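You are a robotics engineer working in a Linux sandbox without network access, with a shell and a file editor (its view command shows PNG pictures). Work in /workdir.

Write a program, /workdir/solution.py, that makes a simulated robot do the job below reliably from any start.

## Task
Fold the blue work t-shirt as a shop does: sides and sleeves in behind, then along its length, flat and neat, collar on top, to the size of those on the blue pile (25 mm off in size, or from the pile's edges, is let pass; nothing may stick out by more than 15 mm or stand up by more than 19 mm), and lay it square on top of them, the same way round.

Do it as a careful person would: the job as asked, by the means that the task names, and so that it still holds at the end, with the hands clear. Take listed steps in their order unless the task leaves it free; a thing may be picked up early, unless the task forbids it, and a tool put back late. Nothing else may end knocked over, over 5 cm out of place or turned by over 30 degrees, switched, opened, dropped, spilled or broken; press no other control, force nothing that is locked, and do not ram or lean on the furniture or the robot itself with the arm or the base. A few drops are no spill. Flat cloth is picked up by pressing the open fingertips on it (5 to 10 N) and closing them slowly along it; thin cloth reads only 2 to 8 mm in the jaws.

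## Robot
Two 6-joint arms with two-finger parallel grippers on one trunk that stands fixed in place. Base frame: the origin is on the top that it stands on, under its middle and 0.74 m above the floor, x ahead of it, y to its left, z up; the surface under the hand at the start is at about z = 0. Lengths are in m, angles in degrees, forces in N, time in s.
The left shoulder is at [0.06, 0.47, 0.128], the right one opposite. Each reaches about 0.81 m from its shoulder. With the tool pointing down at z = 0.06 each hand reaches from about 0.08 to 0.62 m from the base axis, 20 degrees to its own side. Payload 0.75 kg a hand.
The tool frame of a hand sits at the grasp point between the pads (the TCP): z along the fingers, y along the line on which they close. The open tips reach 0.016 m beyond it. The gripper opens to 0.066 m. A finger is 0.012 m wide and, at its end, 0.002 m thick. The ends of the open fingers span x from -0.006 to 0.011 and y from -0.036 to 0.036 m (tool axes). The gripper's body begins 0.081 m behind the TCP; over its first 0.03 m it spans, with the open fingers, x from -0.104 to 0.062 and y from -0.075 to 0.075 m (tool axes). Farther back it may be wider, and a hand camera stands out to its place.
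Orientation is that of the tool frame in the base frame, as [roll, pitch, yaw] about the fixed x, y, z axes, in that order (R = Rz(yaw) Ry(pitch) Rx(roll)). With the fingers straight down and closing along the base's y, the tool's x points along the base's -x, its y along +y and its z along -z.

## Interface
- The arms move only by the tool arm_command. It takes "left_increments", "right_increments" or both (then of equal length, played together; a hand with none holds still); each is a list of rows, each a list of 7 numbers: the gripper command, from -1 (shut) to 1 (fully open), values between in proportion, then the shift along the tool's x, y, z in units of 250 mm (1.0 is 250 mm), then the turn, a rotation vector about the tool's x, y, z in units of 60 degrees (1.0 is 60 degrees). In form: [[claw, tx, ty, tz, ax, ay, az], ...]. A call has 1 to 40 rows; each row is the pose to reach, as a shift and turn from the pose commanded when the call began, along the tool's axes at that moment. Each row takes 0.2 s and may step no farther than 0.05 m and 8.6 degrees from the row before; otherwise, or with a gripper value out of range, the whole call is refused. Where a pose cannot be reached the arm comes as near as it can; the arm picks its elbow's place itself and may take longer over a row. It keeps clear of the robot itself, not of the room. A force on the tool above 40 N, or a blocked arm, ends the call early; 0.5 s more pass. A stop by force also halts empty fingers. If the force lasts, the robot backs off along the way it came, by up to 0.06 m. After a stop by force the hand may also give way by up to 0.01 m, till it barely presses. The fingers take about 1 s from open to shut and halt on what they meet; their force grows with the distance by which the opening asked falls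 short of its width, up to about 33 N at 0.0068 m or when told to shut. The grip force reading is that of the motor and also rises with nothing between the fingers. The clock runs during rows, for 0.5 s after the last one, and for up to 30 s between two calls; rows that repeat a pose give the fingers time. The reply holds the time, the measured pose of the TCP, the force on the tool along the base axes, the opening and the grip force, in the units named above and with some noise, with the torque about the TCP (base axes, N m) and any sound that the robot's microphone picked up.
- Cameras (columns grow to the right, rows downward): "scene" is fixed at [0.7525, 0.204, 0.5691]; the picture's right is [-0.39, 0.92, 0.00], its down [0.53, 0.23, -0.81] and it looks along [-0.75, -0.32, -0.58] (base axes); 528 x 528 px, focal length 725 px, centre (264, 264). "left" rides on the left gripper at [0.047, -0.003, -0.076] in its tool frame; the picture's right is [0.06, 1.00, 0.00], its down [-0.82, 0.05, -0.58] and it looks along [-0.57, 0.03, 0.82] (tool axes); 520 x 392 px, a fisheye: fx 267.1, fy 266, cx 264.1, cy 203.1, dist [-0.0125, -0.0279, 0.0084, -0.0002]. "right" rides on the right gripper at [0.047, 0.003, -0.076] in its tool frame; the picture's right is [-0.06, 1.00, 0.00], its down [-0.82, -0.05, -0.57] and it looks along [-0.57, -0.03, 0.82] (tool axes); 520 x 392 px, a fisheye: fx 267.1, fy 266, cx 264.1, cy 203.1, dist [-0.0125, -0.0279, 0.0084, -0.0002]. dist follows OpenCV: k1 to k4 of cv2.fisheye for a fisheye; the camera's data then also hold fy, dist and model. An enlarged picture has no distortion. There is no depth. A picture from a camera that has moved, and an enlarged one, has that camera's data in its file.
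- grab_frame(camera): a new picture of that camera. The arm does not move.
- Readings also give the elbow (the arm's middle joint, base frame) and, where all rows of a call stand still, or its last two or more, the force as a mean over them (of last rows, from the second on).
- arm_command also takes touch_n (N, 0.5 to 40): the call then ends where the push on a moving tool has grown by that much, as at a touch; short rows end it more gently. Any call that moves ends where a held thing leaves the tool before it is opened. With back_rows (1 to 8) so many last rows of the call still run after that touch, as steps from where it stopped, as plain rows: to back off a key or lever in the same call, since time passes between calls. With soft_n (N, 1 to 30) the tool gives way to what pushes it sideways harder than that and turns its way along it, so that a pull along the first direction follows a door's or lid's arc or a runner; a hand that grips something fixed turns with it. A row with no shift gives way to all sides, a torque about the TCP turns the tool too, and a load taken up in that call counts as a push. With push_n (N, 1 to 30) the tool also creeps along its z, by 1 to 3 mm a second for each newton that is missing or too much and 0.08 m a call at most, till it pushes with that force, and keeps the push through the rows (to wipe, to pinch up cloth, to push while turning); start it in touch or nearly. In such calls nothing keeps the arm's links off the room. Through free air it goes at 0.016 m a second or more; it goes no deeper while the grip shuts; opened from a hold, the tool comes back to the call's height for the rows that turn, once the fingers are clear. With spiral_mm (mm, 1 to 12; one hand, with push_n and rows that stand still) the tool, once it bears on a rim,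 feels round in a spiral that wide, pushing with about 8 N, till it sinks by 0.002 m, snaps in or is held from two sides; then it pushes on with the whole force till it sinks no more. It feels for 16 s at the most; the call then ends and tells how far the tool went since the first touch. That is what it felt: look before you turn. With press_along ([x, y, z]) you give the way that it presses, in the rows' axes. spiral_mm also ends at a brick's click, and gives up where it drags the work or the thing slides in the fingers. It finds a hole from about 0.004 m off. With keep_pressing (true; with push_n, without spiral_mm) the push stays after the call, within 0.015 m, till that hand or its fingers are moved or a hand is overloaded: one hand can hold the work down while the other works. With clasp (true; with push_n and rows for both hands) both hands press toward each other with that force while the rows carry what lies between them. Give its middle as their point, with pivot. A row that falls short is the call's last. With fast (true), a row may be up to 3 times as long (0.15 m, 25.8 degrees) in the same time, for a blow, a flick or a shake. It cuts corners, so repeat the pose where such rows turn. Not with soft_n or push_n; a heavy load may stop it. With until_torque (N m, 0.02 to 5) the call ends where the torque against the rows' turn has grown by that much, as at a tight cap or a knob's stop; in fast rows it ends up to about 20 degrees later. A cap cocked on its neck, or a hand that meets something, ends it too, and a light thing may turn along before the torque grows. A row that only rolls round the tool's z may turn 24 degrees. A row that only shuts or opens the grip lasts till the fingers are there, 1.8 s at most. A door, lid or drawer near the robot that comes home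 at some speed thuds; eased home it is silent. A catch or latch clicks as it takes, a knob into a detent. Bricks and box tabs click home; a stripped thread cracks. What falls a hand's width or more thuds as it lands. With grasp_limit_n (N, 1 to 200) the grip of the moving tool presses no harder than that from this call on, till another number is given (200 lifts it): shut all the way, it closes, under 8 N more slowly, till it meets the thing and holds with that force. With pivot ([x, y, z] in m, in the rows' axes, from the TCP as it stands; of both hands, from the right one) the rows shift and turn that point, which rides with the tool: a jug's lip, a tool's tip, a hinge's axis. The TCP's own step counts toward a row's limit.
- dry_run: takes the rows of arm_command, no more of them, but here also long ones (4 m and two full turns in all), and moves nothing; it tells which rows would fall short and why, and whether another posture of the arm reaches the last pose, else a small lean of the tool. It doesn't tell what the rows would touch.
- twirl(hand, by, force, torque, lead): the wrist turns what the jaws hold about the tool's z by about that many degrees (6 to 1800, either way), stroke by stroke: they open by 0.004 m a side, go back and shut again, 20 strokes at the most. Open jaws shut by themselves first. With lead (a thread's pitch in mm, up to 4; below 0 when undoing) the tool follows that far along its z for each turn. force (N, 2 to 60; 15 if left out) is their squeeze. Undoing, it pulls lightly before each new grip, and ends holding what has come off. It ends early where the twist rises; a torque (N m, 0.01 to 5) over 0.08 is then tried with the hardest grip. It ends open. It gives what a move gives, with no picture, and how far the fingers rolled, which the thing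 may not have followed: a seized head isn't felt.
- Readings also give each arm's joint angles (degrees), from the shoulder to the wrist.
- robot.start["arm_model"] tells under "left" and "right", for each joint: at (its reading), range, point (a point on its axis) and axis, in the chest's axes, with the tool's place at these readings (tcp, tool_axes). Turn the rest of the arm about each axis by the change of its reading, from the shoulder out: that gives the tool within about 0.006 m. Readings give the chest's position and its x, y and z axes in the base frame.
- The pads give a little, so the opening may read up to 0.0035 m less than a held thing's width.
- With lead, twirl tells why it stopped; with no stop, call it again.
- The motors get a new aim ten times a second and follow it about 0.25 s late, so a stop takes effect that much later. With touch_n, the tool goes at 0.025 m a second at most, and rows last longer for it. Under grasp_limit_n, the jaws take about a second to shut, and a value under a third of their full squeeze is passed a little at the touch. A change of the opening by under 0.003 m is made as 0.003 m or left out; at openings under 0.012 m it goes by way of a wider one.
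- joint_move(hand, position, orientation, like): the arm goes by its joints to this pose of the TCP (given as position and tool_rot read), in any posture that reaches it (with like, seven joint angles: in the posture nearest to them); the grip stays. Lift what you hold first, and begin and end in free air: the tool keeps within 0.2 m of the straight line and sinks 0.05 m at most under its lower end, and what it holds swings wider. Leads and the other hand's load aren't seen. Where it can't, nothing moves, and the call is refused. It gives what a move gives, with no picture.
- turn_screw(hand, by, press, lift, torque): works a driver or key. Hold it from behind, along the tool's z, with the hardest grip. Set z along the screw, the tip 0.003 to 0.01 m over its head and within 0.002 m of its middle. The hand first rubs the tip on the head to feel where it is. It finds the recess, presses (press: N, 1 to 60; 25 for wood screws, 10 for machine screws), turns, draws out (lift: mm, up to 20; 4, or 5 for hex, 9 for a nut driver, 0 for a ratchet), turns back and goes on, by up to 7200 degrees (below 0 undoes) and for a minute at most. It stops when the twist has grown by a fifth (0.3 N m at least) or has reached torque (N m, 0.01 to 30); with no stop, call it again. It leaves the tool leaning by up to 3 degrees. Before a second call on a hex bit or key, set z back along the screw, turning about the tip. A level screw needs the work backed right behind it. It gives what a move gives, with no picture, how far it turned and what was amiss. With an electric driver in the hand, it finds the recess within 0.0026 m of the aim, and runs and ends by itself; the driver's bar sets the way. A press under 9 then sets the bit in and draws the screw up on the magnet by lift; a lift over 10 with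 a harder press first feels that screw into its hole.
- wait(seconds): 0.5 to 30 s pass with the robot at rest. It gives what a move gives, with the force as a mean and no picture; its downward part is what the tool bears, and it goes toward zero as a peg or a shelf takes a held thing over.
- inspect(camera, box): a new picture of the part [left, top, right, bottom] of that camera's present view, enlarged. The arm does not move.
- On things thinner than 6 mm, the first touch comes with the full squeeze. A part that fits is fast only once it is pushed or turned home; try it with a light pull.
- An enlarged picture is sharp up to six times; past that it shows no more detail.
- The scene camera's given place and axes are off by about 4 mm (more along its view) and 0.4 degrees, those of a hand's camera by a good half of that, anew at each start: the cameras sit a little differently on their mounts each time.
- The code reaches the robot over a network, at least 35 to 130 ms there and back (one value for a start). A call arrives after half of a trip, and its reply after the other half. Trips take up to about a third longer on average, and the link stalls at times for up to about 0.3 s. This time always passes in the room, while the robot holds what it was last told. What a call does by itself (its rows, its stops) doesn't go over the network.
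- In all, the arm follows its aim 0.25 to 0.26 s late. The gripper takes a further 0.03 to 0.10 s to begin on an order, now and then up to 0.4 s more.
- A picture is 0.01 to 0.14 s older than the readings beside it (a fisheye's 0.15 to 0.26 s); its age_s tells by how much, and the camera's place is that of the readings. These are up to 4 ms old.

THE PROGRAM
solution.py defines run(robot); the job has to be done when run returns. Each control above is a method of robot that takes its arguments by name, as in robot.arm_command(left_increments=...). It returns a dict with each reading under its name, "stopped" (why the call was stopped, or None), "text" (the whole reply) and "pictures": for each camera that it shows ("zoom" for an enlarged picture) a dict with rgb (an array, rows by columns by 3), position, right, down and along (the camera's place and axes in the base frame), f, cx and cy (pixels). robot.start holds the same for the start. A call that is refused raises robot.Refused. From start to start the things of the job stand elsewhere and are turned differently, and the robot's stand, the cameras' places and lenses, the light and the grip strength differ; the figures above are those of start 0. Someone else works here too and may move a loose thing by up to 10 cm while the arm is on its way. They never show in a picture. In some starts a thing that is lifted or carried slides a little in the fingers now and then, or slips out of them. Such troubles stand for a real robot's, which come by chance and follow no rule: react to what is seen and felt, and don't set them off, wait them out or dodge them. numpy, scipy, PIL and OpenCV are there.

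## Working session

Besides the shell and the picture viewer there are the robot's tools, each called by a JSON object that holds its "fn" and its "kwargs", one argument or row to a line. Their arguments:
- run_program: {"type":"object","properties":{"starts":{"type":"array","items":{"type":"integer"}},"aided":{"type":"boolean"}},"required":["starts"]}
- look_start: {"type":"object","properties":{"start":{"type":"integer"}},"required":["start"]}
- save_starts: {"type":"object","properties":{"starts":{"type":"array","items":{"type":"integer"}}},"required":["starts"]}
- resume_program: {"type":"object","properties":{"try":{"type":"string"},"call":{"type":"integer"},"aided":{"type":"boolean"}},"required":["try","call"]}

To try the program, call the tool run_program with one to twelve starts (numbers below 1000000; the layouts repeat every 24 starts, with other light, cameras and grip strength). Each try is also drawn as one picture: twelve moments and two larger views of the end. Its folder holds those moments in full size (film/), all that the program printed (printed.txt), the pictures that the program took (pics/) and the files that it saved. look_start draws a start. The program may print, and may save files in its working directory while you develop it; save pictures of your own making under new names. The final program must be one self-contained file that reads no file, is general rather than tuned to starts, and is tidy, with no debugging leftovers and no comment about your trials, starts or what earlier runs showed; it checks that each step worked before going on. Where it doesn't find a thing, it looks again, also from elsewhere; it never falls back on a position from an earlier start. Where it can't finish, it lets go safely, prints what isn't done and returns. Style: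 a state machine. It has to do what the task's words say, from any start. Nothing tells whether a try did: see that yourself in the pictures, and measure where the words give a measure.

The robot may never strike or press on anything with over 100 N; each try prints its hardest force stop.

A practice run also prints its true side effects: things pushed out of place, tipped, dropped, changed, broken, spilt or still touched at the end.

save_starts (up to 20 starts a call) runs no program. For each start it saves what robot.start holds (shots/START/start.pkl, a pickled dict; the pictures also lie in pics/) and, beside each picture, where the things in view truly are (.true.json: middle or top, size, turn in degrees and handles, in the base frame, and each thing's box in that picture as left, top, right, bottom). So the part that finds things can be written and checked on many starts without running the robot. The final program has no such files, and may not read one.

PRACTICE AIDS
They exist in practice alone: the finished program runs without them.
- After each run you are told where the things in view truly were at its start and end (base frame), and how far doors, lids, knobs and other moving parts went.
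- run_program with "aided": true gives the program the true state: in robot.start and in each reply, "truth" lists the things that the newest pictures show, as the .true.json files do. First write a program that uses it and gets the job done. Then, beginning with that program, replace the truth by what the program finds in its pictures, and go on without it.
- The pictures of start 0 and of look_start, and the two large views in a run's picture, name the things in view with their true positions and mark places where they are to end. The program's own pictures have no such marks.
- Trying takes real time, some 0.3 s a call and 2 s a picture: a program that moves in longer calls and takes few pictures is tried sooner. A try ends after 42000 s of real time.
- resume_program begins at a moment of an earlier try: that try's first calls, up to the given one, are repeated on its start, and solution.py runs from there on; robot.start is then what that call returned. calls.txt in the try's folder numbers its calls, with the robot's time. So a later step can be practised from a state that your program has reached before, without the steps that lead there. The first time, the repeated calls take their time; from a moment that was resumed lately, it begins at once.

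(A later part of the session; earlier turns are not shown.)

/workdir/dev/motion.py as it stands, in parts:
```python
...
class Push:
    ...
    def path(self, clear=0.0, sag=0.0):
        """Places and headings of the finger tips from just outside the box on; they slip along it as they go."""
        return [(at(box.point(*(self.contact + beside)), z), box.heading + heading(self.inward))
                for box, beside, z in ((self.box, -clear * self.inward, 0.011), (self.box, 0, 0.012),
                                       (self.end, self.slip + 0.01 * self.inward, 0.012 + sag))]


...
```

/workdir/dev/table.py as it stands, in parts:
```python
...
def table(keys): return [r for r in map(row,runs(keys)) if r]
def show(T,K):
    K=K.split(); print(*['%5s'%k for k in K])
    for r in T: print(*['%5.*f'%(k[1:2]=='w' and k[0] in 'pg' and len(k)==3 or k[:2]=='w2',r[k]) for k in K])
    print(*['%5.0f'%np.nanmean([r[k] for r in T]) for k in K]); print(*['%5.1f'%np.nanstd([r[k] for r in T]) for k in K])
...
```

```bash
cd /workdir && cat dev/core.py; cat dev/devtail.py; cat dev/table.py; cat dev/res.py; cat dev/prof.py
```

```text
import cv2
import numpy as np
from scipy.ndimage import gaussian_filter1d, maximum_filter1d
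from scipy.optimize import least_squares
from scipy.spatial.transform import Rotation

LEFT, RIGHT = "left", "right"
HANDS = (LEFT, RIGHT)
BLUE = 0.185
OPEN = 0.066
TOLERANCE = 0.025

# The work t-shirt, lying flat.
NECK_WIDTH, HEM_WIDTH = 0.158, 0.455
NECK_TO_CORNER, SHOULDER_TO_CORNER, SHOULDER_TO_HEM = 0.69, 0.605, 0.66
PILE_HEIGHT = 0.039
ON_TABLE, ON_PILE, ON_SHIRT = 0.004, 0.028, 0.052


# ---------------------------------------------------------------- geometry

def rot_y(degrees):
    c, s = np.cos(np.radians(degrees)), np.sin(np.radians(degrees))
    return np.array([[c, 0, s], [0, 1, 0], [-s, 0, c]])


def rot_z(degrees):
    c, s = np.cos(np.radians(degrees)), np.sin(np.radians(degrees))
    return np.array([[c, -s, 0], [s, c, 0], [0, 0, 1]])


def heading(vector):
    return np.degrees(np.arctan2(vector[1], vector[0]))


def direction(degrees):
    return np.array([np.cos(np.radians(degrees)), np.sin(np.radians(degrees))])


def wrap(degrees):
    return (degrees + 180) % 360 - 180


def norm(vector):
    return float(np.linalg.norm(vector))


def unit(vector):
    return np.asarray(vector, float) / norm(vector)


def at(xy, z):
    return np.array([xy[0], xy[1], z], float)


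def lean(tilt, toward):
    """The turn that makes downward fingers point a little toward a heading."""
    return rot_z(toward) @ rot_y(-tilt) @ rot_z(-toward)


def tool(yaw, tilt=0.0, toward=0.0):
    """Fingers down, camera facing `yaw`, then leaned."""
    return lean(tilt, toward) @ rot_z(yaw) @ np.diag([-1.0, 1.0, -1.0])


def tip_offset(axes):
    """From the TCP to the point between the finger tips that touches a level surface first."""
    corners = np.array([[-0.005, 0, 0.016], [0.006, 0, 0.016]]) @ axes.T
    weights = np.exp(-(corners[:, 2] - corners[:, 2].min()) / 0.001)
    return weights @ corners / weights.sum()


class Arm:
    """Kinematics of one arm, with the errors of its joint readings and of its camera's mount and colours."""

    UPPER, FORE, HAND, SAG = np.hypot(0.3, 0.06), 0.3, 0.2, 0.012
    CRANK = np.degrees(np.arctan2(0.06, 0.3))
    LOWEST = np.array([-175, -60, CRANK + 10, -175, 12, -175])
    HIGHEST = np.array([175, 70, 178, 175, 126, 175])

    def __init__(self, name, start):
        self.name = name
        self.sign = 1 if name == RIGHT else -1
        self.shoulder = np.add(start["chest position"], start["arm_model"][name]["point"][1])
        self.offsets = np.zeros(6)
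        self.mount = np.zeros(6)
        self.cast = -0.05

    def joints(self, reading):
        return np.array(reading[self.name + "_joint angles"])[[0, 1, 3, 4, 5, 6]]

    def forward(self, q):
        base = rot_z(self.sign * q[0])
        fore = base @ rot_y(q[1] + q[2])
        axes = fore @ rot_z(self.sign * q[3]) @ rot_y(q[4]) @ rot_z(self.sign * q[5])
        elbow = self.shoulder + (base @ rot_y(q[1] + self.CRANK))[:, 2] * self.UPPER
        return elbow + fore[:, 2] * self.FORE + axes[:, 2] * self.HAND, axes

    def inverse(self, place, axes):
        """Joint angles for a pose; the arm is stretched toward one that is out of reach."""
        wrist = place - axes[:, 2] * self.HAND - self.shoulder
        cosine = (wrist @ wrist - self.UPPER ** 2 - self.FORE ** 2) / (2 * self.UPPER * self.FORE)
        bend = np.arccos(np.clip(cosine, -1, 1))
        pitch = np.degrees(np.arctan2(norm(wrist[:2]), wrist[2])
                           - np.arctan2(self.FORE * np.sin(bend), self.UPPER + self.FORE * np.cos(bend)))
        rest = (rot_z(heading(wrist)) @ rot_y(pitch + np.degrees(bend))).T @ axes
        return np.array([self.sign * heading(wrist), pitch - self.CRANK, np.degrees(bend) + self.CRANK,
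                         self.sign * heading(rest[:, 2]), np.degrees(np.arccos(np.clip(rest[2, 2], -1, 1))),
                         self.sign * heading([-rest[2, 0], rest[2, 1]])])

    def overreach(self, place, axes):
        """How far the wrist, which is aimed high to make up for its sag, lies beyond the arm's length."""
        return norm(place - axes[:, 2] * self.HAND + [0, 0, self.SAG] - self.shoulder) - self.UPPER - self.FORE

    def room(self, place, axes):
        """Degrees left to the nearest joint limit; below zero the pose is out of reach."""
        q = self.inverse(place, axes) - self.offsets
        return min((q - self.LOWEST).min(), (self.HIGHEST - q).min()) - 1000 * max(self.overreach(place, axes), 0)

    def motor_pose(self, place, axes):
        """The pose that the motors read when the tool truly has the given one."""
        return self.forward(self.inverse(place, axes) - self.offsets)

    def within_reach(self, place, axes):
        """The pose, leaned away from the shoulder where the arm is too short for it."""
        for _ in range(40):
            if self.overreach(place, axes) < -0.002:
                break
            axes = Rotation.from_rotvec(0.02 * np.cross(axes[:, 2], unit(place - self.shoulder))).as_matrix() @ axes
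        return place, axes

    def corrected(self, q, place, axes):
        """The true pose of something that rides on the tool and is read at the given pose."""
        read_place, read_axes = self.forward(q)
        true_place, true_axes = self.forward(q + self.offsets)
        turn = true_axes @ read_axes.T
        return true_place + turn @ (place - read_place), turn @ axes

    def radius(self, xy):
        return norm(np.asarray(xy)[:2] - self.shoulder[:2])

    def azimuth(self, xy):
        return heading(np.asarray(xy)[:2] - self.shoulder[:2])

    def first_in_reach(self, tip, options, spare):
        """The tips' place and the first of the tool's axes that get there with room to spare in the joints."""
        tip = np.array(tip, float)
        return tip, max(options, key=lambda axes: min(self.room(tip - tip_offset(axes), axes), spare))

    def leaning_out(self, tip, axes):
        """The tips' place and the given tool, leaned outward as far as it takes to get there."""
        return self.first_in_reach(tip, [lean(tilt, self.azimuth(tip)) @ axes for tilt in range(0, 61, 2)], 6)

    def reaching(self, tip, yaw=None, toward=None, least=0, spare=20):
        """The tips' place and the most upright tool that gets there."""
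        outward = self.azimuth(tip)
        most = int(np.interp(tip[2], (0.0, 0.15), (48, 90)))
        return self.first_in_reach(tip, [
            tool(outward if yaw is None else yaw, tilt, outward if toward is None else toward)
            for tilt in range(least, most + 1, 2)], spare)


# ------------------------------------------------------------------ vision

class Grid:
    """A raster over the table: rows run along x, columns along y."""

    def __init__(self, x_range, y_range, cell):
        self.origin, self.cell = np.array([x_range[0], y_range[0]]), cell
        self.xy = np.stack(np.meshgrid(np.arange(*x_range, cell), np.arange(*y_range, cell), indexing="ij"), -1)

    def to_world(self, pixels):
        return self.origin + np.asarray(pixels, float)[..., ::-1] * self.cell

    def sample(self, image, xy):
        index = np.rint((np.asarray(xy) - self.origin) / self.cell).astype(int)
        index = np.clip(index, 0, np.array(image.shape[:2]) - 1)
        return image[index[..., 0], index[..., 1]]


def disc(radius):
    return cv2.getStructuringElement(cv2.MORPH_ELLIPSE, (2 * radius + 1, 2 * radius + 1))


def grow(mask, radius):
    return cv2.dilate(mask.astype(np.uint8), disc(radius)) > 0


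def shrink(mask, radius):
    return cv2.erode(mask.astype(np.uint8), disc(radius)) > 0


class View:
    """A picture of a hand camera, placed by the calibrated arm."""

    FIELD = 262

    def __init__(self, arm, picture, reading):
        self.arm, self.q = arm, arm.joints(reading)
        self.rgb = np.asarray(picture["rgb"])
        self.read_place = np.array(picture["position"], float)
        self.read_axes = np.array([picture["right"], picture["down"], picture["along"]], float).T
        self.focal = np.array([picture["f"], picture["fy"]])
        self.centre = np.array([picture["cx"], picture["cy"]]) - 0.5
        self.dist = np.array(picture["dist"])
        self.clear = self._clear_of_fingers(reading[arm.name + "_gripper_width"])

    def _clear_of_fingers(self, opening):
        rows, columns = np.mgrid[:self.rgb.shape[0], :self.rgb.shape[1]]
        u, v = columns - self.centre[0], rows - self.centre[1]
        side = np.abs(u - (0.06 * v + 2) * self.arm.sign * 0.5)
        tip = 1250 * opening
        fingers = (side > tip - 16 + 0.15 * (v + 55)) & (v > -66 + 0.3 * np.clip(side - tip, 0, 130))
        return (np.hypot(u, v) < self.FIELD) & ~fingers

    def pose(self):
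        mount = self.arm.mount
        return self.arm.corrected(self.q, self.read_place + self.read_axes @ mount[3:],
                                  self.read_axes @ Rotation.from_rotvec(mount[:3]).as_matrix())

    def _spread(self, angle):
        return np.polyval(np.r_[self.dist[::-1], 1], angle ** 2)

    def project(self, xy, z):
        place, axes = self.pose()
        seen = (xy - place[:2]) @ axes[:2] + (z - place[2]) * axes[2]
        across = np.hypot(seen[..., 0], seen[..., 1]) + 1e-9
        angle = np.minimum(np.arctan2(across, seen[..., 2]), 1.3)
        return self.centre + self.focal * seen[..., :2] * (angle * self._spread(angle) / across)[..., None]

    def rays(self, pixels):
        """Unit rays in the camera's own axes."""
        flat = (pixels - self.centre) / self.focal
        radius = angle = np.linalg.norm(flat, axis=-1) + 1e-9
        for _ in range(8):
            angle = radius / self._spread(angle)
        return np.column_stack([flat * (np.sin(angle) / radius)[:, None], np.cos(angle)])

    def from_above(self, grid, z):
        """The picture laid onto the plane at height z, and where it is valid."""
        pixels = self.project(grid.xy, z).astype(np.float32)
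        valid = cv2.remap(self.clear.astype(np.uint8), pixels, None, cv2.INTER_NEAREST) > 0
        return cv2.remap(self.rgb, pixels, None, cv2.INTER_LINEAR), valid


def blueness(rgb):
    rgb = rgb.astype(np.float32)
    return (rgb[..., 2] - rgb[..., 0]) / (rgb[..., 2] + rgb[..., 0] + 20)


def balance_colours(views):
    """Takes each camera's colour cast from the light table top."""
    for arm in {view.arm for view in views}:
        pixels = np.concatenate([view.rgb[view.clear][::7] for view in views if view.arm is arm])
        light = pixels.max(-1)
        arm.cast = float(np.median(blueness(pixels[(light > 0.8 * np.percentile(light, 85)) & (light < 252)])))


class Chart:
    """What several views show on the plane at height z, each weighted by its sharpness there."""

    GRID = Grid((0.04, 0.68), (-0.88, 0.88), 0.002)

    def __init__(self, views, z, grid=GRID):
        self.grid = grid
        cloth, bare, dark = (np.zeros(grid.xy.shape[:2]) for _ in range(3))
        for view in views:
            rgb, valid = view.from_above(grid, z)
            place = view.pose()[0]
            height = place[2] - z
            weight = valid * height / (((grid.xy - place[:2]) ** 2).sum(-1) + height ** 2) ** 1.5
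            blue = blueness(rgb) - view.arm.cast > BLUE
            lit = rgb.max(-1) > 0.4 * np.percentile(view.rgb.max(-1)[view.clear], 85)
            cloth += weight * blue
            bare += weight * (lit & ~blue)
            dark += weight * ~(lit | blue)
        self.share = cloth / (cloth + bare + 1e-9)
        self.seen = cloth + bare > 0.5
        self.dark = dark > cloth + bare

    def cloth(self, agreement=0.7):
        return grow(shrink(shrink(grow(self.seen & (self.share > agreement), 3), 3), 2), 2)


class Calibration:
    """Finds the arms' joint errors from features that several views of the table share."""

    GRID = Grid((-0.08, 0.64), (-0.8, 0.8), 0.0015)
    PLANE = 0.015
    SPREAD = np.tile(np.r_[1.5, 0.5, 0.5, 3, 3, 3, [0.004] * 3, [0.002] * 3], 2)

    def __init__(self, arms, views):
        self.arms, self.views = arms, views

    def solve(self):
        """Sets the errors in the arms; returns the fewest good matches that an arm has."""
        errors = np.concatenate([np.r_[arm.offsets, arm.mount] for arm in self.arms]) / self.SPREAD
        for gate, scales in ((0.12, (0.02, 0.005, 0.002)), (0.02, (0.002, 0.001))):
            self._match(gate)
            if len(self.bare) < 20:
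                return 0
            for scale in scales:
                errors = least_squares(self._residuals, errors, args=(scale,), max_nfev=12).x
            self._apply(errors)
        good = np.abs(self._misses()[0]) < 0.002
        owner = np.array([view.arm.name for view in self.views])[self.pairs]
        return min(int((good & (owner == arm.name).any(1)).sum()) for arm in self.arms)

    def _apply(self, errors):
        for arm, own in zip(self.arms, (errors * self.SPREAD).reshape(2, 12)):
            arm.offsets, arm.mount = own[:6], own[6:]

    def _features(self, view):
        rgb, valid = view.from_above(self.GRID, self.PLANE)
        grey = np.log(cv2.cvtColor(rgb, cv2.COLOR_RGB2GRAY).astype(np.float32) + 12) * valid
        mean = cv2.blur(grey, (61, 61)) / (cv2.blur(valid.astype(np.float32), (61, 61)) + 1e-3)
        image = (128 + 127 * np.tanh(3 * (grey - mean) * valid)).astype(np.uint8)
        sift = cv2.SIFT_create(2500, contrastThreshold=0.006)
        found = {point.pt: point for point in sift.detect(image, shrink(valid, 6).astype(np.uint8))
                 if point.size > 3}
        for point in found.values():
            point.angle = 0
        points, descriptors = sift.compute(image, list(found.values()))
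        if not points:
            return None
        xy = self.GRID.to_world([point.pt for point in points])
        bare = self.GRID.sample(~grow(valid & (blueness(rgb) - view.arm.cast > BLUE), 16), xy)
        return xy, view.rays(view.project(xy, self.PLANE)), descriptors, bare

    def _match(self, gate):
        features = [self._features(view) for view in self.views]
        usable = [i for i, found in enumerate(features) if found is not None]
        pairs, rays, bare = [], [], []
        for i, j in ((i, j) for i in usable for j in usable if j < i):
            (xy_a, rays_a, text_a, bare_a), (xy_b, rays_b, text_b, bare_b) = features[i], features[j]
            cost = (text_a ** 2).sum(1)[:, None] + (text_b ** 2).sum(1) - 2 * text_a @ text_b.T
            cost[np.hypot(xy_a[:, :1] - xy_b[:, 0], xy_a[:, 1:] - xy_b[:, 1]) > gate] = 1e6
            a, b = np.arange(len(cost)), cost.argmin(1)
            best, mutual = cost[a, b], cost.argmin(0)[b] == a
            cost[a, b] = 1e6
            keep = mutual & (best < 0.64 * cost.min(1)) & (best < 230 ** 2)
            a, b = a[keep], b[keep]
            if gate > 0.05 and len(a) >= 10:
                keep = cv2.estimateAffine2D(xy_a[a] * 1000, xy_b[b] * 1000, ransacReprojThreshold=10)[1]
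                a, b = a[keep.ravel() > 0], b[keep.ravel() > 0]
            if len(a) >= 10:
                pairs += [(i, j)] * len(a)
                rays += zip(rays_a[a], rays_b[b])
                bare += list(bare_a[a] & bare_b[b])
        self.pairs, self.rays, self.bare = np.array(pairs), np.array(rays), np.array(bare)

    def _misses(self):
        """By what angle each pair of rays misses, and how far off the table's plane they meet."""
        places, axes = (np.array(part)[self.pairs] for part in zip(*(view.pose() for view in self.views)))
        rays = np.einsum("nkij,nkj->nki", axes, self.rays)
        lengths = -places[..., 2] / rays[..., 2]
        base = places[:, 1] - places[:, 0]
        normal = np.cross(base, rays[:, 0] + rays[:, 1])
        normal /= np.linalg.norm(normal, axis=1, keepdims=True) + 1e-9
        apart = (places + rays * lengths[..., None])[..., :2]
        along = np.cross(normal, [0, 0, 1])[:, :2]
        return (((rays[:, 0] - rays[:, 1]) * normal).sum(1),
                ((apart[:, 0] - apart[:, 1]) * along).sum(1) * (-rays[..., 2] / lengths).min(1) * self.bare)

    def _residuals(self, errors, scale):
        self._apply(errors)
        misses = np.concatenate(self._misses()) / scale
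        return np.r_[0.4 * np.sign(misses) * np.sqrt(np.log1p(misses ** 2)), errors]
import sys; sys.path.insert(0,'/workdir/dev')
from rec import *
def zoom(r,p,size):
    c=r.start['pictures']['scene']; d=np.subtract(p,c['position']); k=c['f']/(d@c['along']); u,v=c['cx']+k*(d@c['right']),c['cy']+k*(d@c['down']); s=min(k*size,263)
    u,v=np.clip([u,v],s,527-s)
    try: r.inspect(camera='scene',box=[int(u-s),int(v-s),int(u+s),int(v+s)])
    except Exception as e: log('zoom',e)
_flat=Job.find_flat
def find_flat(job,points):
    r=job.hands.robot
    if 'shirt' not in r.truth: return _flat(job,points)
    o=largest_cloth(Chart(job.scout.scan(points,.29),ON_TABLE)); job.flat=f=FlatShirt(o); r.scene(); N=r.truth['shirt']['neck']; P=o.points
    k=np.flatnonzero((P[:,0]>N[0]+.02)&(P[:,0]<N[0]+.095)); best=int(k[P[k,1].argmin()])
    log('   neck found',f.neck is not None and P[f.neck],'truth',P[best],f.is_spread())
    if not f.is_spread(): _flat(job,points)
Job.find_flat=find_flat
def note(job,tag,*a):
    hands=getattr(job,'hands',job); r=hands.robot; real='fake' not in os.getcwd()
    if tag=='hover':
        if real:
            old=r.tag; r.tag='hover'
            for h in HANDS:
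                if hands.tip(h)[2]<.1: hands.look(h)
            r.tag=old
        return
    r.tag=tag.replace('_','')
    if tag in('lifted','regrip','hang3','down','mid') and real:
        for h in HANDS: hands.look(h)
        zoom(r,(.32,-.09,.05) if tag in('lifted','regrip') else (.36,.13,.05) if tag!='hang3' else (.15,.13,.2),.17 if tag in('lifted','regrip') else .26)
    if tag in('laid','patted') and real: zoom(r,(.36,.13,.06),.25)
    if tag in('ridge','regrip'): return
    log('##',tag,*[{k:np.round(v,3).tolist() for k,v in x.items()} if isinstance(x,dict) else np.round(x,3) for x in a])
    if tag in('up','rested','hang2','turn','hang3','down','laid','patted','end','fold_sides','take_fold','spread','spot','pick_up','push') and real:
        r.scene()
        if tag in('push','laid','end','spread','take_fold','patted'): log('   slabs',*[(r.truth[k]['centre'],r.truth[k]['yaw']) for k in('top','low') if k in r.truth])
    if tag=='patted' and real:
        r.tag='sweep'; c=job.pile.centre
        for h,spots in((RIGHT,((-.1,-.09),(.03,-.1),(.15,-.09),(.13,0))),(LEFT,((-.1,.09),(.03,.1),(.15,.09),(0,0)))):
            hands.make_way(h,[c])
            for d in spots:
                hands.move({h:job.arm[h].reaching(at(c+d,.23),0,spare=8)},rest=1,openings={h:OPEN}); hands.look(h)
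        r.tag='patted'
    pickle.dump(({k:v for k,v in vars(job).items() if k in('shoulder','corner','heap','flat') and type(v).__name__=='ndarray'},{k:vars(v) for k,v in vars(job).items() if type(v).__name__=='Box'},job.hands.aim,job.hands.claw,{h:(a.offsets,a.mount) for h,a in job.arm.items()},job.scout.y_range),open(f's{r.n:03d}_{tag}.pk','wb'))
def run(robot):
    robot=Rec(robot); job=Job(robot); robot.hands=job.hands; exec(open('/workdir/dev/variants.py').read(),dict(globals(),job=job,n=START())); job.run()
import sys,re; sys.path.insert(0,'/workdir/dev')
from data import *
def cuts(P,S):
    return np.array([(-P[k,1].min(),P[k,1].max()) if k.any() else (np.nan,np.nan) for a in S for k in [abs(P[:,0]-a)<.004]])*1e3
def row(run):
    f=run+'/row.pk'
    if os.path.exists(f): return pickle.load(open(f,'rb'))
    L=open(run+'/log.txt').read(); V,T=views(run,'patted,sweep')
    if not V or 'top' not in T: return None
    H=pickle.load(open(run+'/hist.pkl','rb')); arms=arms_of(run); r={'n':int(name(run))}
    def pose(q,h):
        a=arms[h]; p,A=a.corrected(a.joints(q),np.array(q[h+'_position']),Rotation.from_euler('xyz',q[h+'_tool_rot'],degrees=True).as_matrix()); return p+tip_offset(A),A
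    B=Box(T['top']['centre'][:2],T['top']['yaw']-90,.372,.286); s=T['shirt']; P=B.own(largest_cloth(Chart(V,.05)).cells); N=B.own(np.array(s['neck'][:2]))*1e3
    r.update(R=-P[:,1].min()*1e3,L=P[:,1].max()*1e3,C=-P[:,0].min()*1e3,F=P[:,0].max()*1e3,top=s['top_z']*1e3,Nx=N[0],Ny=N[1],yaw=B.heading); r['W']=r['R']+r['L']
    oc=B.own(np.array(s['own_corners'])[:,:2])*1e3; r['hem']=(454+oc[1,1]-oc[0,1])/2
    V,T=views(run,'turn'); s=T['shirt']; o=largest_cloth(Chart(V,.006)); N=np.array(s['neck'][:2]); P=np.c_[o.cells[:,1]-N[1],N[0]-o.cells[:,0]]; a=cuts(P,(.04,.08,.3))
    r.update(far=a[:2,0].mean(),near=a[:2,1].mean(),sw=a[:2].sum()/2,mw=float(re.search(r"## strip .*?'width': ([\d.]+)",L)[1])*1e3,regrip=int(' regrip' in L or ' ridge' in L))
    oc=np.array(s['own_corners'])*1e3; r['shem']=(454+oc[0,0]-oc[1,0])/2
    p=[q for n,t,q in H if t=='strip' and q['left_gripper_width']<.012][0]; g=[q for n,t,q in H if t=='layonpile'][-1]
    for tag,q in(('p',p),('g',g)):
        (l,A),(rr,Bx)=pose(q,LEFT),pose(q,RIGHT); u=unit(rr-l); r[tag+'half']=norm(l-rr)*500; up=np.array([0,0,1.])-u*u[2]
        r[tag+'tl']=np.degrees(np.arcsin(A[:,2]@u)); r[tag+'tr']=np.degrees(np.arcsin(-Bx[:,2]@u)); r[tag+'dz']=(l-rr)[2]*1e3; r[tag+'wl']=q['left_gripper_width']*1e3; r[tag+'wr']=q['right_gripper_width']*1e3
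        if tag=='p':
            k=abs(o.cells[:,1]-l[1]+.01)<.004; r['il']=(l[0]-o.cells[k,0].min())*1e3; r['ir']=(o.cells[k,0].max()-rr[0])*1e3; r['skew']=(l-rr)[1]*1e3; r['len']=((l+rr)[1]/2-N[1])*1e3
    r['twl']=r['gtl']-r['ptl']; r['twr']=r['gtr']-r['ptr']; r['taut']=r['ghalf']-r['phalf']
    q=[q for n,t,q in H if t=='hang2'][-1]; r['zl']=pose(q,LEFT)[0][2]*1e3; r['zr']=pose(q,RIGHT)[0][2]*1e3; r['xr']=pose(q,RIGHT)[0][0]*1e3; r['span']=norm(pose(q,LEFT)[0]-pose(q,RIGHT)[0])*1e3; r['w2l']=q['left_gripper_width']*1e3; r['w2r']=q['right_gripper_width']*1e3
    r['pw']=float(re.search(r"## pile .*?'width': ([\d.]+)",L)[1])*1e3; r['pl']=float(re.search(r"## pile .*?'length': ([\d.]+)",L)[1])*1e3
    pickle.dump(r,open(f,'wb')); return r
def table(keys): return [r for r in map(row,runs(keys)) if r]
def show(T,K):
    K=K.split(); print(*['%5s'%k for k in K])
    for r in T: print(*['%5.*f'%(k[1:2]=='w' and k[0] in 'pg' and len(k)==3 or k[:2]=='w2',r[k]) for k in K])
    print(*['%5.0f'%np.nanmean([r[k] for r in T]) for k in K]); print(*['%5.1f'%np.nanstd([r[k] for r in T]) for k in K])
def fit(T,y,X):
    X=X.split(); A=np.array([[eval(k,{},r) for k in X] for r in T]); m=A.mean(0); A=np.c_[A-m,np.ones(len(A))]; b=np.array([eval(y,{},r) for r in T]); c=np.linalg.lstsq(A,b,rcond=None)[0]; s=np.sqrt(((A@c-b)**2).sum()/(len(b)-len(c))); e=s*np.sqrt(np.diag(np.linalg.inv(A.T@A)))
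    print(y,'= %.1f'%c[-1],*['%+.2f(%.2f)*(%s-%.1f)'%x for x in zip(c,e,X,m)],'| s %.1f of %.1f'%(s,b.std()))
"""python dev/res.py runs : key numbers"""
import sys,re; sys.path.insert(0,'/workdir/dev')
from data import *
def truth_at(run,tag):
    T={}
    for p in pics(run,tag,('scene',)+HANDS):
        for t in p.get('truth') or []: T['shirt' if 'neck' in t else ('top' if t['centre'][2]>.02 else 'low') if 'folded' in t['name'] else t['name']]=t
    return T
def result(run,tags='patted,sweep'):
    V,T=views(run,tags)
    if not V or 'top' not in T: return ''
    B=Box(T['top']['centre'][:2],T['top']['yaw']-90,.372,.286); s=T['shirt']
    o=largest_cloth(Chart(V,.05)); P=B.own(o.cells); out=''
    for a in(-.11,-.05,.03,.13):
        k=abs(P[:,0]-a)<.004; out+=' %d|%d'%(P[k,1].min()*1e3,P[k,1].max()*1e3) if k.any() else ' -'
    f=lambda p:'(%d,%d)'%tuple(B.own(np.array(p[:2]))*1e3)
    return f"sides{out} len {P[:,0].min()*1e3:.0f}|{P[:,0].max()*1e3:.0f} N{f(s['neck'])} own {''.join(map(f,s['own_corners']))} quad {''.join(map(f,s['corners']))} top {s['top_z']}"
if __name__=='__main__':
  for run in runs(sys.argv[1]):
    L=open(run+'/log.txt').read(); print('==',name(run),*re.findall('variant (.*)',L),open(run+'/printed.txt').read().strip()[:80])
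    w=[''.join(f'{h}{float(x)*1e3:.1f}' for h,x in re.findall(r'([LR])\[.*?\] F\[.*?\] w([\d.]+)',l) if float(x)<.012) for l in re.findall(r'\] (?:strip|lifted|ridge|regrip|layonpile|hang3) (.*)',L)]
    print('   pinch',*[x for x in w if x],'| strip',*re.findall(r"## strip .*?'width': ([\d.]+)",L),'| laid top',*re.findall(r'truth laid .* top ([\d.]+)',L))
    m=re.search(r'truth takefold own (.*) N (.*) open .* corners (.*)',L)
    if m: print('   strip own',*['(%d,%d)'%(p[0]*1e3,p[1]*1e3) for p in eval(m[1])+[eval(m[2])]],'quad',*['(%d,%d)'%(p[0]*1e3,p[1]*1e3) for p in eval(m[3])])
    print('  ',result(run))
"""python dev/prof.py runs : half widths about the neck line, strip vs final (right|left)"""
import sys,re; sys.path.insert(0,'/workdir/dev')
from res import *
def cuts(P,S,c=0): 
    out=[]
    for a in S:
        k=abs(P[:,0]-a)<.004; out.append((c-P[k,1].min(),P[k,1].max()-c) if k.any() else (np.nan,np.nan))
    return np.array(out)*1e3
for run in runs(sys.argv[1]):
    V,T=views(run,'turn'); L=open(run+'/log.txt').read()
    if not V: continue
    s=truth_at(run,'foldandlay')['shirt'] if 0 else T['shirt']; o=largest_cloth(Chart(V,.006)); N=np.array(s['neck'][:2]); P=np.c_[o.cells[:,1]-N[1],N[0]-o.cells[:,0]]
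    a=cuts(P,(.04,.08,.13,.2,.6)); oc=np.array(s['own_corners']); hs=(oc[0,0]-oc[1,0])*1e3
    line=f"{name(run)} {' '.join(re.findall('variant (.*)',L)):36s} strip "+' '.join('%3d|%3d'%tuple(x) for x in a)+' w '+' '.join('%3d'%x for x in a.sum(1))
    V,T=views(run,'patted,sweep')
    if V and 'top' in T:
        B=Box(T['top']['centre'][:2],T['top']['yaw']-90,.372,.286); s=T['shirt']; N=B.own(np.array(s['neck'][:2])); P=B.own(largest_cloth(Chart(V,.045)).cells)-N
        b=cuts(P,(.04,.08,.13,.2,.31)); oc=B.own(np.array(s['own_corners'])[:,:2])
        line+=' final '+' '.join('%3.0f'%x for x in b.sum(1))+' d '+' '.join('%3.0f|%3.0f'%tuple(x) for x in (b-a)[:2])+' hem %+d top %d'%(((oc[1,1]-oc[0,1])*1e3-hs)/2,s['top_z']*1e3)
    print(line)
```

```bash
cd /workdir && cat > /tmp/t.py <<'E'
import sys; sys.path.insert(0,'/workdir/dev')
from table import *
T=table('035')+table('036')+table('037')
show(T,'n W R L C F top Nx Ny yaw hem far near sw mw shem regrip phalf il ir twl twr taut pwl pwr pw pl len span')
E
python /tmp/t.py; cat dev/ed.py; cat dev/height.py; cat dev/data.py
```

```text
    n     W     R     L     C     F   top    Nx    Ny   yaw   hem   far  near    sw    mw  shem regrip phalf    il    ir   twl   twr  taut   pwl   pwr    pw    pl   len  span
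  652   343   169   173   198   176    70  -184    -1     3   347   138   145   283   290   288     0   109    35    33     3     1     5   7.4   6.6   287   359   356   629
  653   332   163   169   187   190    74  -182    20     2   317   142   137   279   284   280     0   106    36    31     9     7     5   6.5   7.0   288   357   356   629
  654   322   156   165   184   182    77  -172    20     2   326   141   133   274   290   306     0    99    45    39     4    -0     6   6.8   7.6   276   345   342   628
  655   323   161   162   170   203    84  -145     4   -15   331   146   138   284   286   276     1    96    49    42     8     8     6   4.2   6.5   276   344   348   627
  656   343   169   174   189   179    71  -177     3     2   356   127   155   282   304   300     0   115    35    30     4    -0     6   6.4   6.2   277   345   345   627
  657   340   162   178   200   176    73  -182    12     4   330   126   170   296   282   300     0   105    42    37     9     7     7   6.1   6.5   280   353   349   628
  659   356   178   177   197   174    69  -173    -3    11   341   117   168   285   298   314     0   104    45    43     9     6     3   6.4   6.7   277   348   344   626
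  660   328   167   161   200   178    72  -185    -6     2   344   135   143   278   284   311     0   107    37    31     2     2     4   6.3   7.3   280   353   355   625
  661   325   151   174   192   178    85  -170    40     3   287   134   149   283   276   224     1   102    45    31     8     7     5   3.9   3.9   275   344   352   625
  662   334   162   172   185   179    74  -179     4    -4   323   133   138   271   286   298     0    97    45    39     3     1     5   6.7   8.1   275   346   343   625
  663   328   174   154   176   188    74  -154    -7     2   332   132   150   282   282   294     0    95    47    41     8     8     6   7.5   8.3   278   348   342   627
  664   306   152   154   173   188    73  -156    14     4   293   114   136   250   246   264     0    71    54    46     7     1     0   7.0   7.3   279   349   344   630
  665   322   161   161   186   178    72  -166    10     3   310   110   132   242   254   263     0    76    49    45     3     5     6   6.2   7.4   276   347   346   630
  666   297   164   133   183   181    75  -165    -1    -1   302   115   131   246   254   262     0    76    51    47    11     8     1   6.2   6.5   277   349   348   629
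  667   320   148   172   175   205    77  -144    13     2   291   142   127   269   266   270     1    82    52    49    11     7     4   6.5   6.5   279   350   355   627
  668   313   152   160   178   192    73  -169     5     1   310   123   128   251   254   260     0    77    48    47    16    14     1   7.6   7.6   279   354   356   629
  669   308   142   167   177   195    73  -170    24     3   300   129   138   267   252   280     0    75    53    48    16    13     7   6.5   6.7   287   361   354   630
  670   299   153   146   190   176    71  -170    -5     1   285   119   136   255   254   258     0    68    60    58     2     6    -1   6.3   6.6   280   352   353   628
  671   299   160   139   165   207    72  -127    -9     5   281   115   138   253   250   258     1    64    62    55     3     4     3   7.8   5.7   278   350   352   627
  673   296   133   163   172   208    76  -128    23     0   283   107   144   251   252   266     1    66    65    56    14     5     4   6.7   4.4   277   353   352   629
  674   271   129   142   167   207    83  -141    15    -2   273   125   121   246   252   278     1    64    63    57    16    13    -2   6.8   4.9   272   347   342   629
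  675   278   148   130   174   185    78  -159   -27    -1   285   114   131   245   248   252     0    62    62    56    17    12     5   7.4   7.8   274   349   343   623
  676   309   150   159   185   181    72  -170     8     2   299   127   140   267   266   257     0    80    51    51    15    15     4   7.3   6.2   284   356   352   629
  677   327   157   170   173   194    70  -164    -1     4   296   136   142   278   276   268     0    84    58    47    16    13     5   6.7   7.4   288   358   354   640
  678   295   138   157   171   187    73  -156    -4     2   263   121   149   270   264   260     0    78    57    45    17    12     3   7.0   6.6   275   345   342   627
  679   293   155   138   189   177    80  -165   -43   -15   285   120   137   257   254   252     0    74    55    50    16    13     3   7.0   6.7   275   345   347   637
  680   305   160   146   178   196    77  -156    -7     4   275   110   133   243   256   266     0    71    57    53    14     7     2   6.5   6.8   278   349   349   628
  681   294   153   140   188   181    74  -172    13     3   287   125   133   258   264   266     0    77    59    50     9    12     2   7.7   6.9   280   354   352   640
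  682   313   150   163   174   191    73  -166    25     1   288   133   125   258   272   269     0    78    58    51    13     8     4   6.7   6.8   278   350   344   630
  683   304   154   150   195   175    73  -174     9     8   300   109   142   251   262   274     0    74    56    53    13     8     2   6.2   6.4   276   347   348   637
  684   295   149   147   180   192    76  -162    -3     3   287   125   141   266   262   262     0    71    62    55     8     7     1   6.7   7.3   283   356   351   626
  685   293   134   159   186   180    74  -171    13     3   295   116   137   253   268   262     0    72    64    56     9     6     1   6.5   7.6   275   346   347   636
  686   278   147   131   175   188    84  -165    -1     1   265   117   131   248   250   270     0    64    62    58    11     5     1   6.4   6.2   275   347   348   629
  687   319   156   163   186   178    72  -169    16     1   303   122   142   264   276   260     0    78    58    53    10     5     3   6.1   7.0   279   346   341   639
  670   312   155   157   182   187    75  -164     5     1   303   125   139   264   268   273     0    83    52    47    10     7     3     7     7   279   350   349   630
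 10.5  19.9  11.1  13.6   9.4  10.1   4.1  14.1  15.1   4.8  23.9  10.5  10.4  14.8  15.8  19.1   0.4  15.4   8.6   8.4   4.8   4.3   2.2   0.8   0.9   4.0   4.6   4.7   4.3
def sub(path,a,b):
    s=open(path).read(); assert s.count(a)==1,(path,a,s.count(a)); open(path,'w').write(s.replace(a,b))
def between(path,a,b,new):
    s=open(path).read(); assert s.count(a)==1,(path,a,s.count(a)); i=s.index(a); j=s.index(b,i) if b else len(s); open(path,'w').write(s[:i]+new+s[j:])
C='/workdir/dev/core.py'; F='/workdir/dev/find.py'; M='/workdir/dev/motion.py'; J='/workdir/dev/job.py'
"""python dev/height.py runs tags cols [z0] : fused ortho + plane-sweep heights"""
import sys; sys.path.insert(0,'/workdir/dev')
from data import *
def heights(V,xr,yr,zs,res=.001,win=17):
    G=Grid(xr,yr,res); S=[]
    for z in zs:
        s=0;w=0;q=0;w2=0
        for v in V:
            a,m=v.from_above(G,z); g=np.log(a.astype(np.float32).sum(-1)+30); g=cv2.GaussianBlur(g,(0,0),1)-cv2.GaussianBlur(g,(0,0),5)
            g=g/np.sqrt(cv2.GaussianBlur(g*g,(0,0),7)+1e-5); p=v.pose()[0]; d=np.sqrt(((G.xy-p[:2])**2).sum(-1)+(p[2]-z)**2)
            k=(shrink(m,8)*((p[2]-z)/d)**4).astype(np.float32); s=s+k*g; w=w+k; q=q+(k*g)**2; w2=w2+k*k
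        S.append(cv2.GaussianBlur(s*s-q,(0,0),win/3)/(cv2.GaussianBlur(w*w-w2,(0,0),win/3)+1e-4))
    S=np.array(S); return G,np.array(zs)[S.argmax(0)],S.max(0)
def picture(V,xr,yr,z0,T=None):
    G,Z,C=heights(V,xr,yr,np.arange(z0-.004,z0+.054,.002),win=27); M=shrink(grow(Chart(V,z0+.012,G).share>.5,15),19)
    im=cv2.applyColorMap(np.clip((Z-z0)/.05*255,0,255).astype(np.uint8),cv2.COLORMAP_TURBO)[...,::-1].copy(); im[~M|(C<.08)]//=4
    print('height pct',np.percentile(Z[M&(C>.15)]-z0,[5,25,50,75,95,99]),'conf',np.median(C[M]))
    return np.hstack([cam.grid(np.clip(fuse(V,G,z0+.018)*1.3,0,255).astype(np.uint8),xr,yr,.001,T),cam.grid(im,xr,yr,.001)])
if __name__=='__main__':
    rows=[];L=[]
    for r in runs(sys.argv[1]):
        for tag in sys.argv[2].split(','):
            V,T=views(r,tag)
            if V: rows.append(picture(V,(.15,.59),(-.09,.33),float(sys.argv[4]) if len(sys.argv)>4 else .039,list(T.values()))); L.append(r.split('/')[-1]+' '+tag)
    sheet(rows,'/workdir/viz/s.png',int(sys.argv[3]),rows[0].shape[1],L)
import sys,glob,pickle,time,os; sys.path.insert(0,'/workdir/dev')
from find import *
import cam
from sheet import sheet
np.set_printoptions(precision=3,suppress=True,linewidth=200)
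ST=pickle.load(open('/workdir/shots/218/start.pkl','rb'))
def runs(keys): return [r for k in keys.split(',') for r in sorted(glob.glob(f'/workdir/runs/{k}'+('*' if '_' not in k else '')),key=lambda r:int(r.split('start')[-1].split('_')[0]))]
def name(run): return run.split('start')[-1]
def pics(run,tags=None,cams=HANDS):
    fs=[f for f in sorted(glob.glob(run+'/p*.pkl')) if f[:-4].split('_')[-1] in cams and (tags is None or os.path.basename(f).split('_')[1] in tags.split(','))]
    return [pickle.load(open(f,'rb')) for f in fs]
def arms_of(run):
    arms={h:Arm(h,ST) for h in HANDS}
    cal=pickle.load(open(run+'/cal.pk','rb')) if os.path.exists(run+'/cal.pk') else pickle.load(open(sorted(glob.glob(run+'/p*.pkl'))[-1],'rb'))['cal']
    for h,(o,m) in cal.items(): arms[h].offsets,arms[h].mount=o,m
    f=run+'/cast.pk'
    if not os.path.exists(f):
        balance_colours([View(arms[p['cam']],p,p['read']) for p in pics(run,'survey')]); pickle.dump({h:a.cast for h,a in arms.items()},open(f,'wb'))
    for h,c in pickle.load(open(f,'rb')).items(): arms[h].cast=c
    return arms
def views(run,tags=None):
    arms=arms_of(run); P=pics(run,tags); T={}
    for p in P:
        for t in p.get('truth') or []: T['shirt' if 'neck' in t else ('top' if t['centre'][2]>.02 else 'low') if 'folded' in t['name'] else t['name']]=t
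    return [View(arms[p['cam']],p,p['read']) for p in P],T
def fuse(V,G,z):
    s=0;w=1e-9
    for v in V:
        a,m=v.from_above(G,z); p=v.pose()[0]; d=np.sqrt(((G.xy-p[:2])**2).sum(-1)+(p[2]-z)**2); k=(m*((p[2]-z)/d**3)**2)[...,None]
        s=s+a*k; w=w+k
    return (s/w).astype(np.uint8)
```

```bash
cd /workdir && time python dev/height.py 037_start686,037_start679,037_start680,037_start684,036_start674,037_start685 sweep 2
```

```text
height pct [0.002 0.018 0.022 0.026 0.04  0.046] conf 0.40580496
height pct [0.004 0.016 0.02  0.024 0.03  0.044] conf 0.42610434
height pct [0.004 0.02  0.024 0.028 0.032 0.044] conf 0.40077162
height pct [0.004 0.018 0.022 0.028 0.034 0.048] conf 0.36706877
height pct [-0.002  0.01   0.014  0.024  0.036  0.038] conf 0.35265303
height pct [0.006 0.018 0.024 0.026 0.036 0.044] conf 0.35147256
real	0m34.153s
user	0m32.457s
sys	0m1.777s
```

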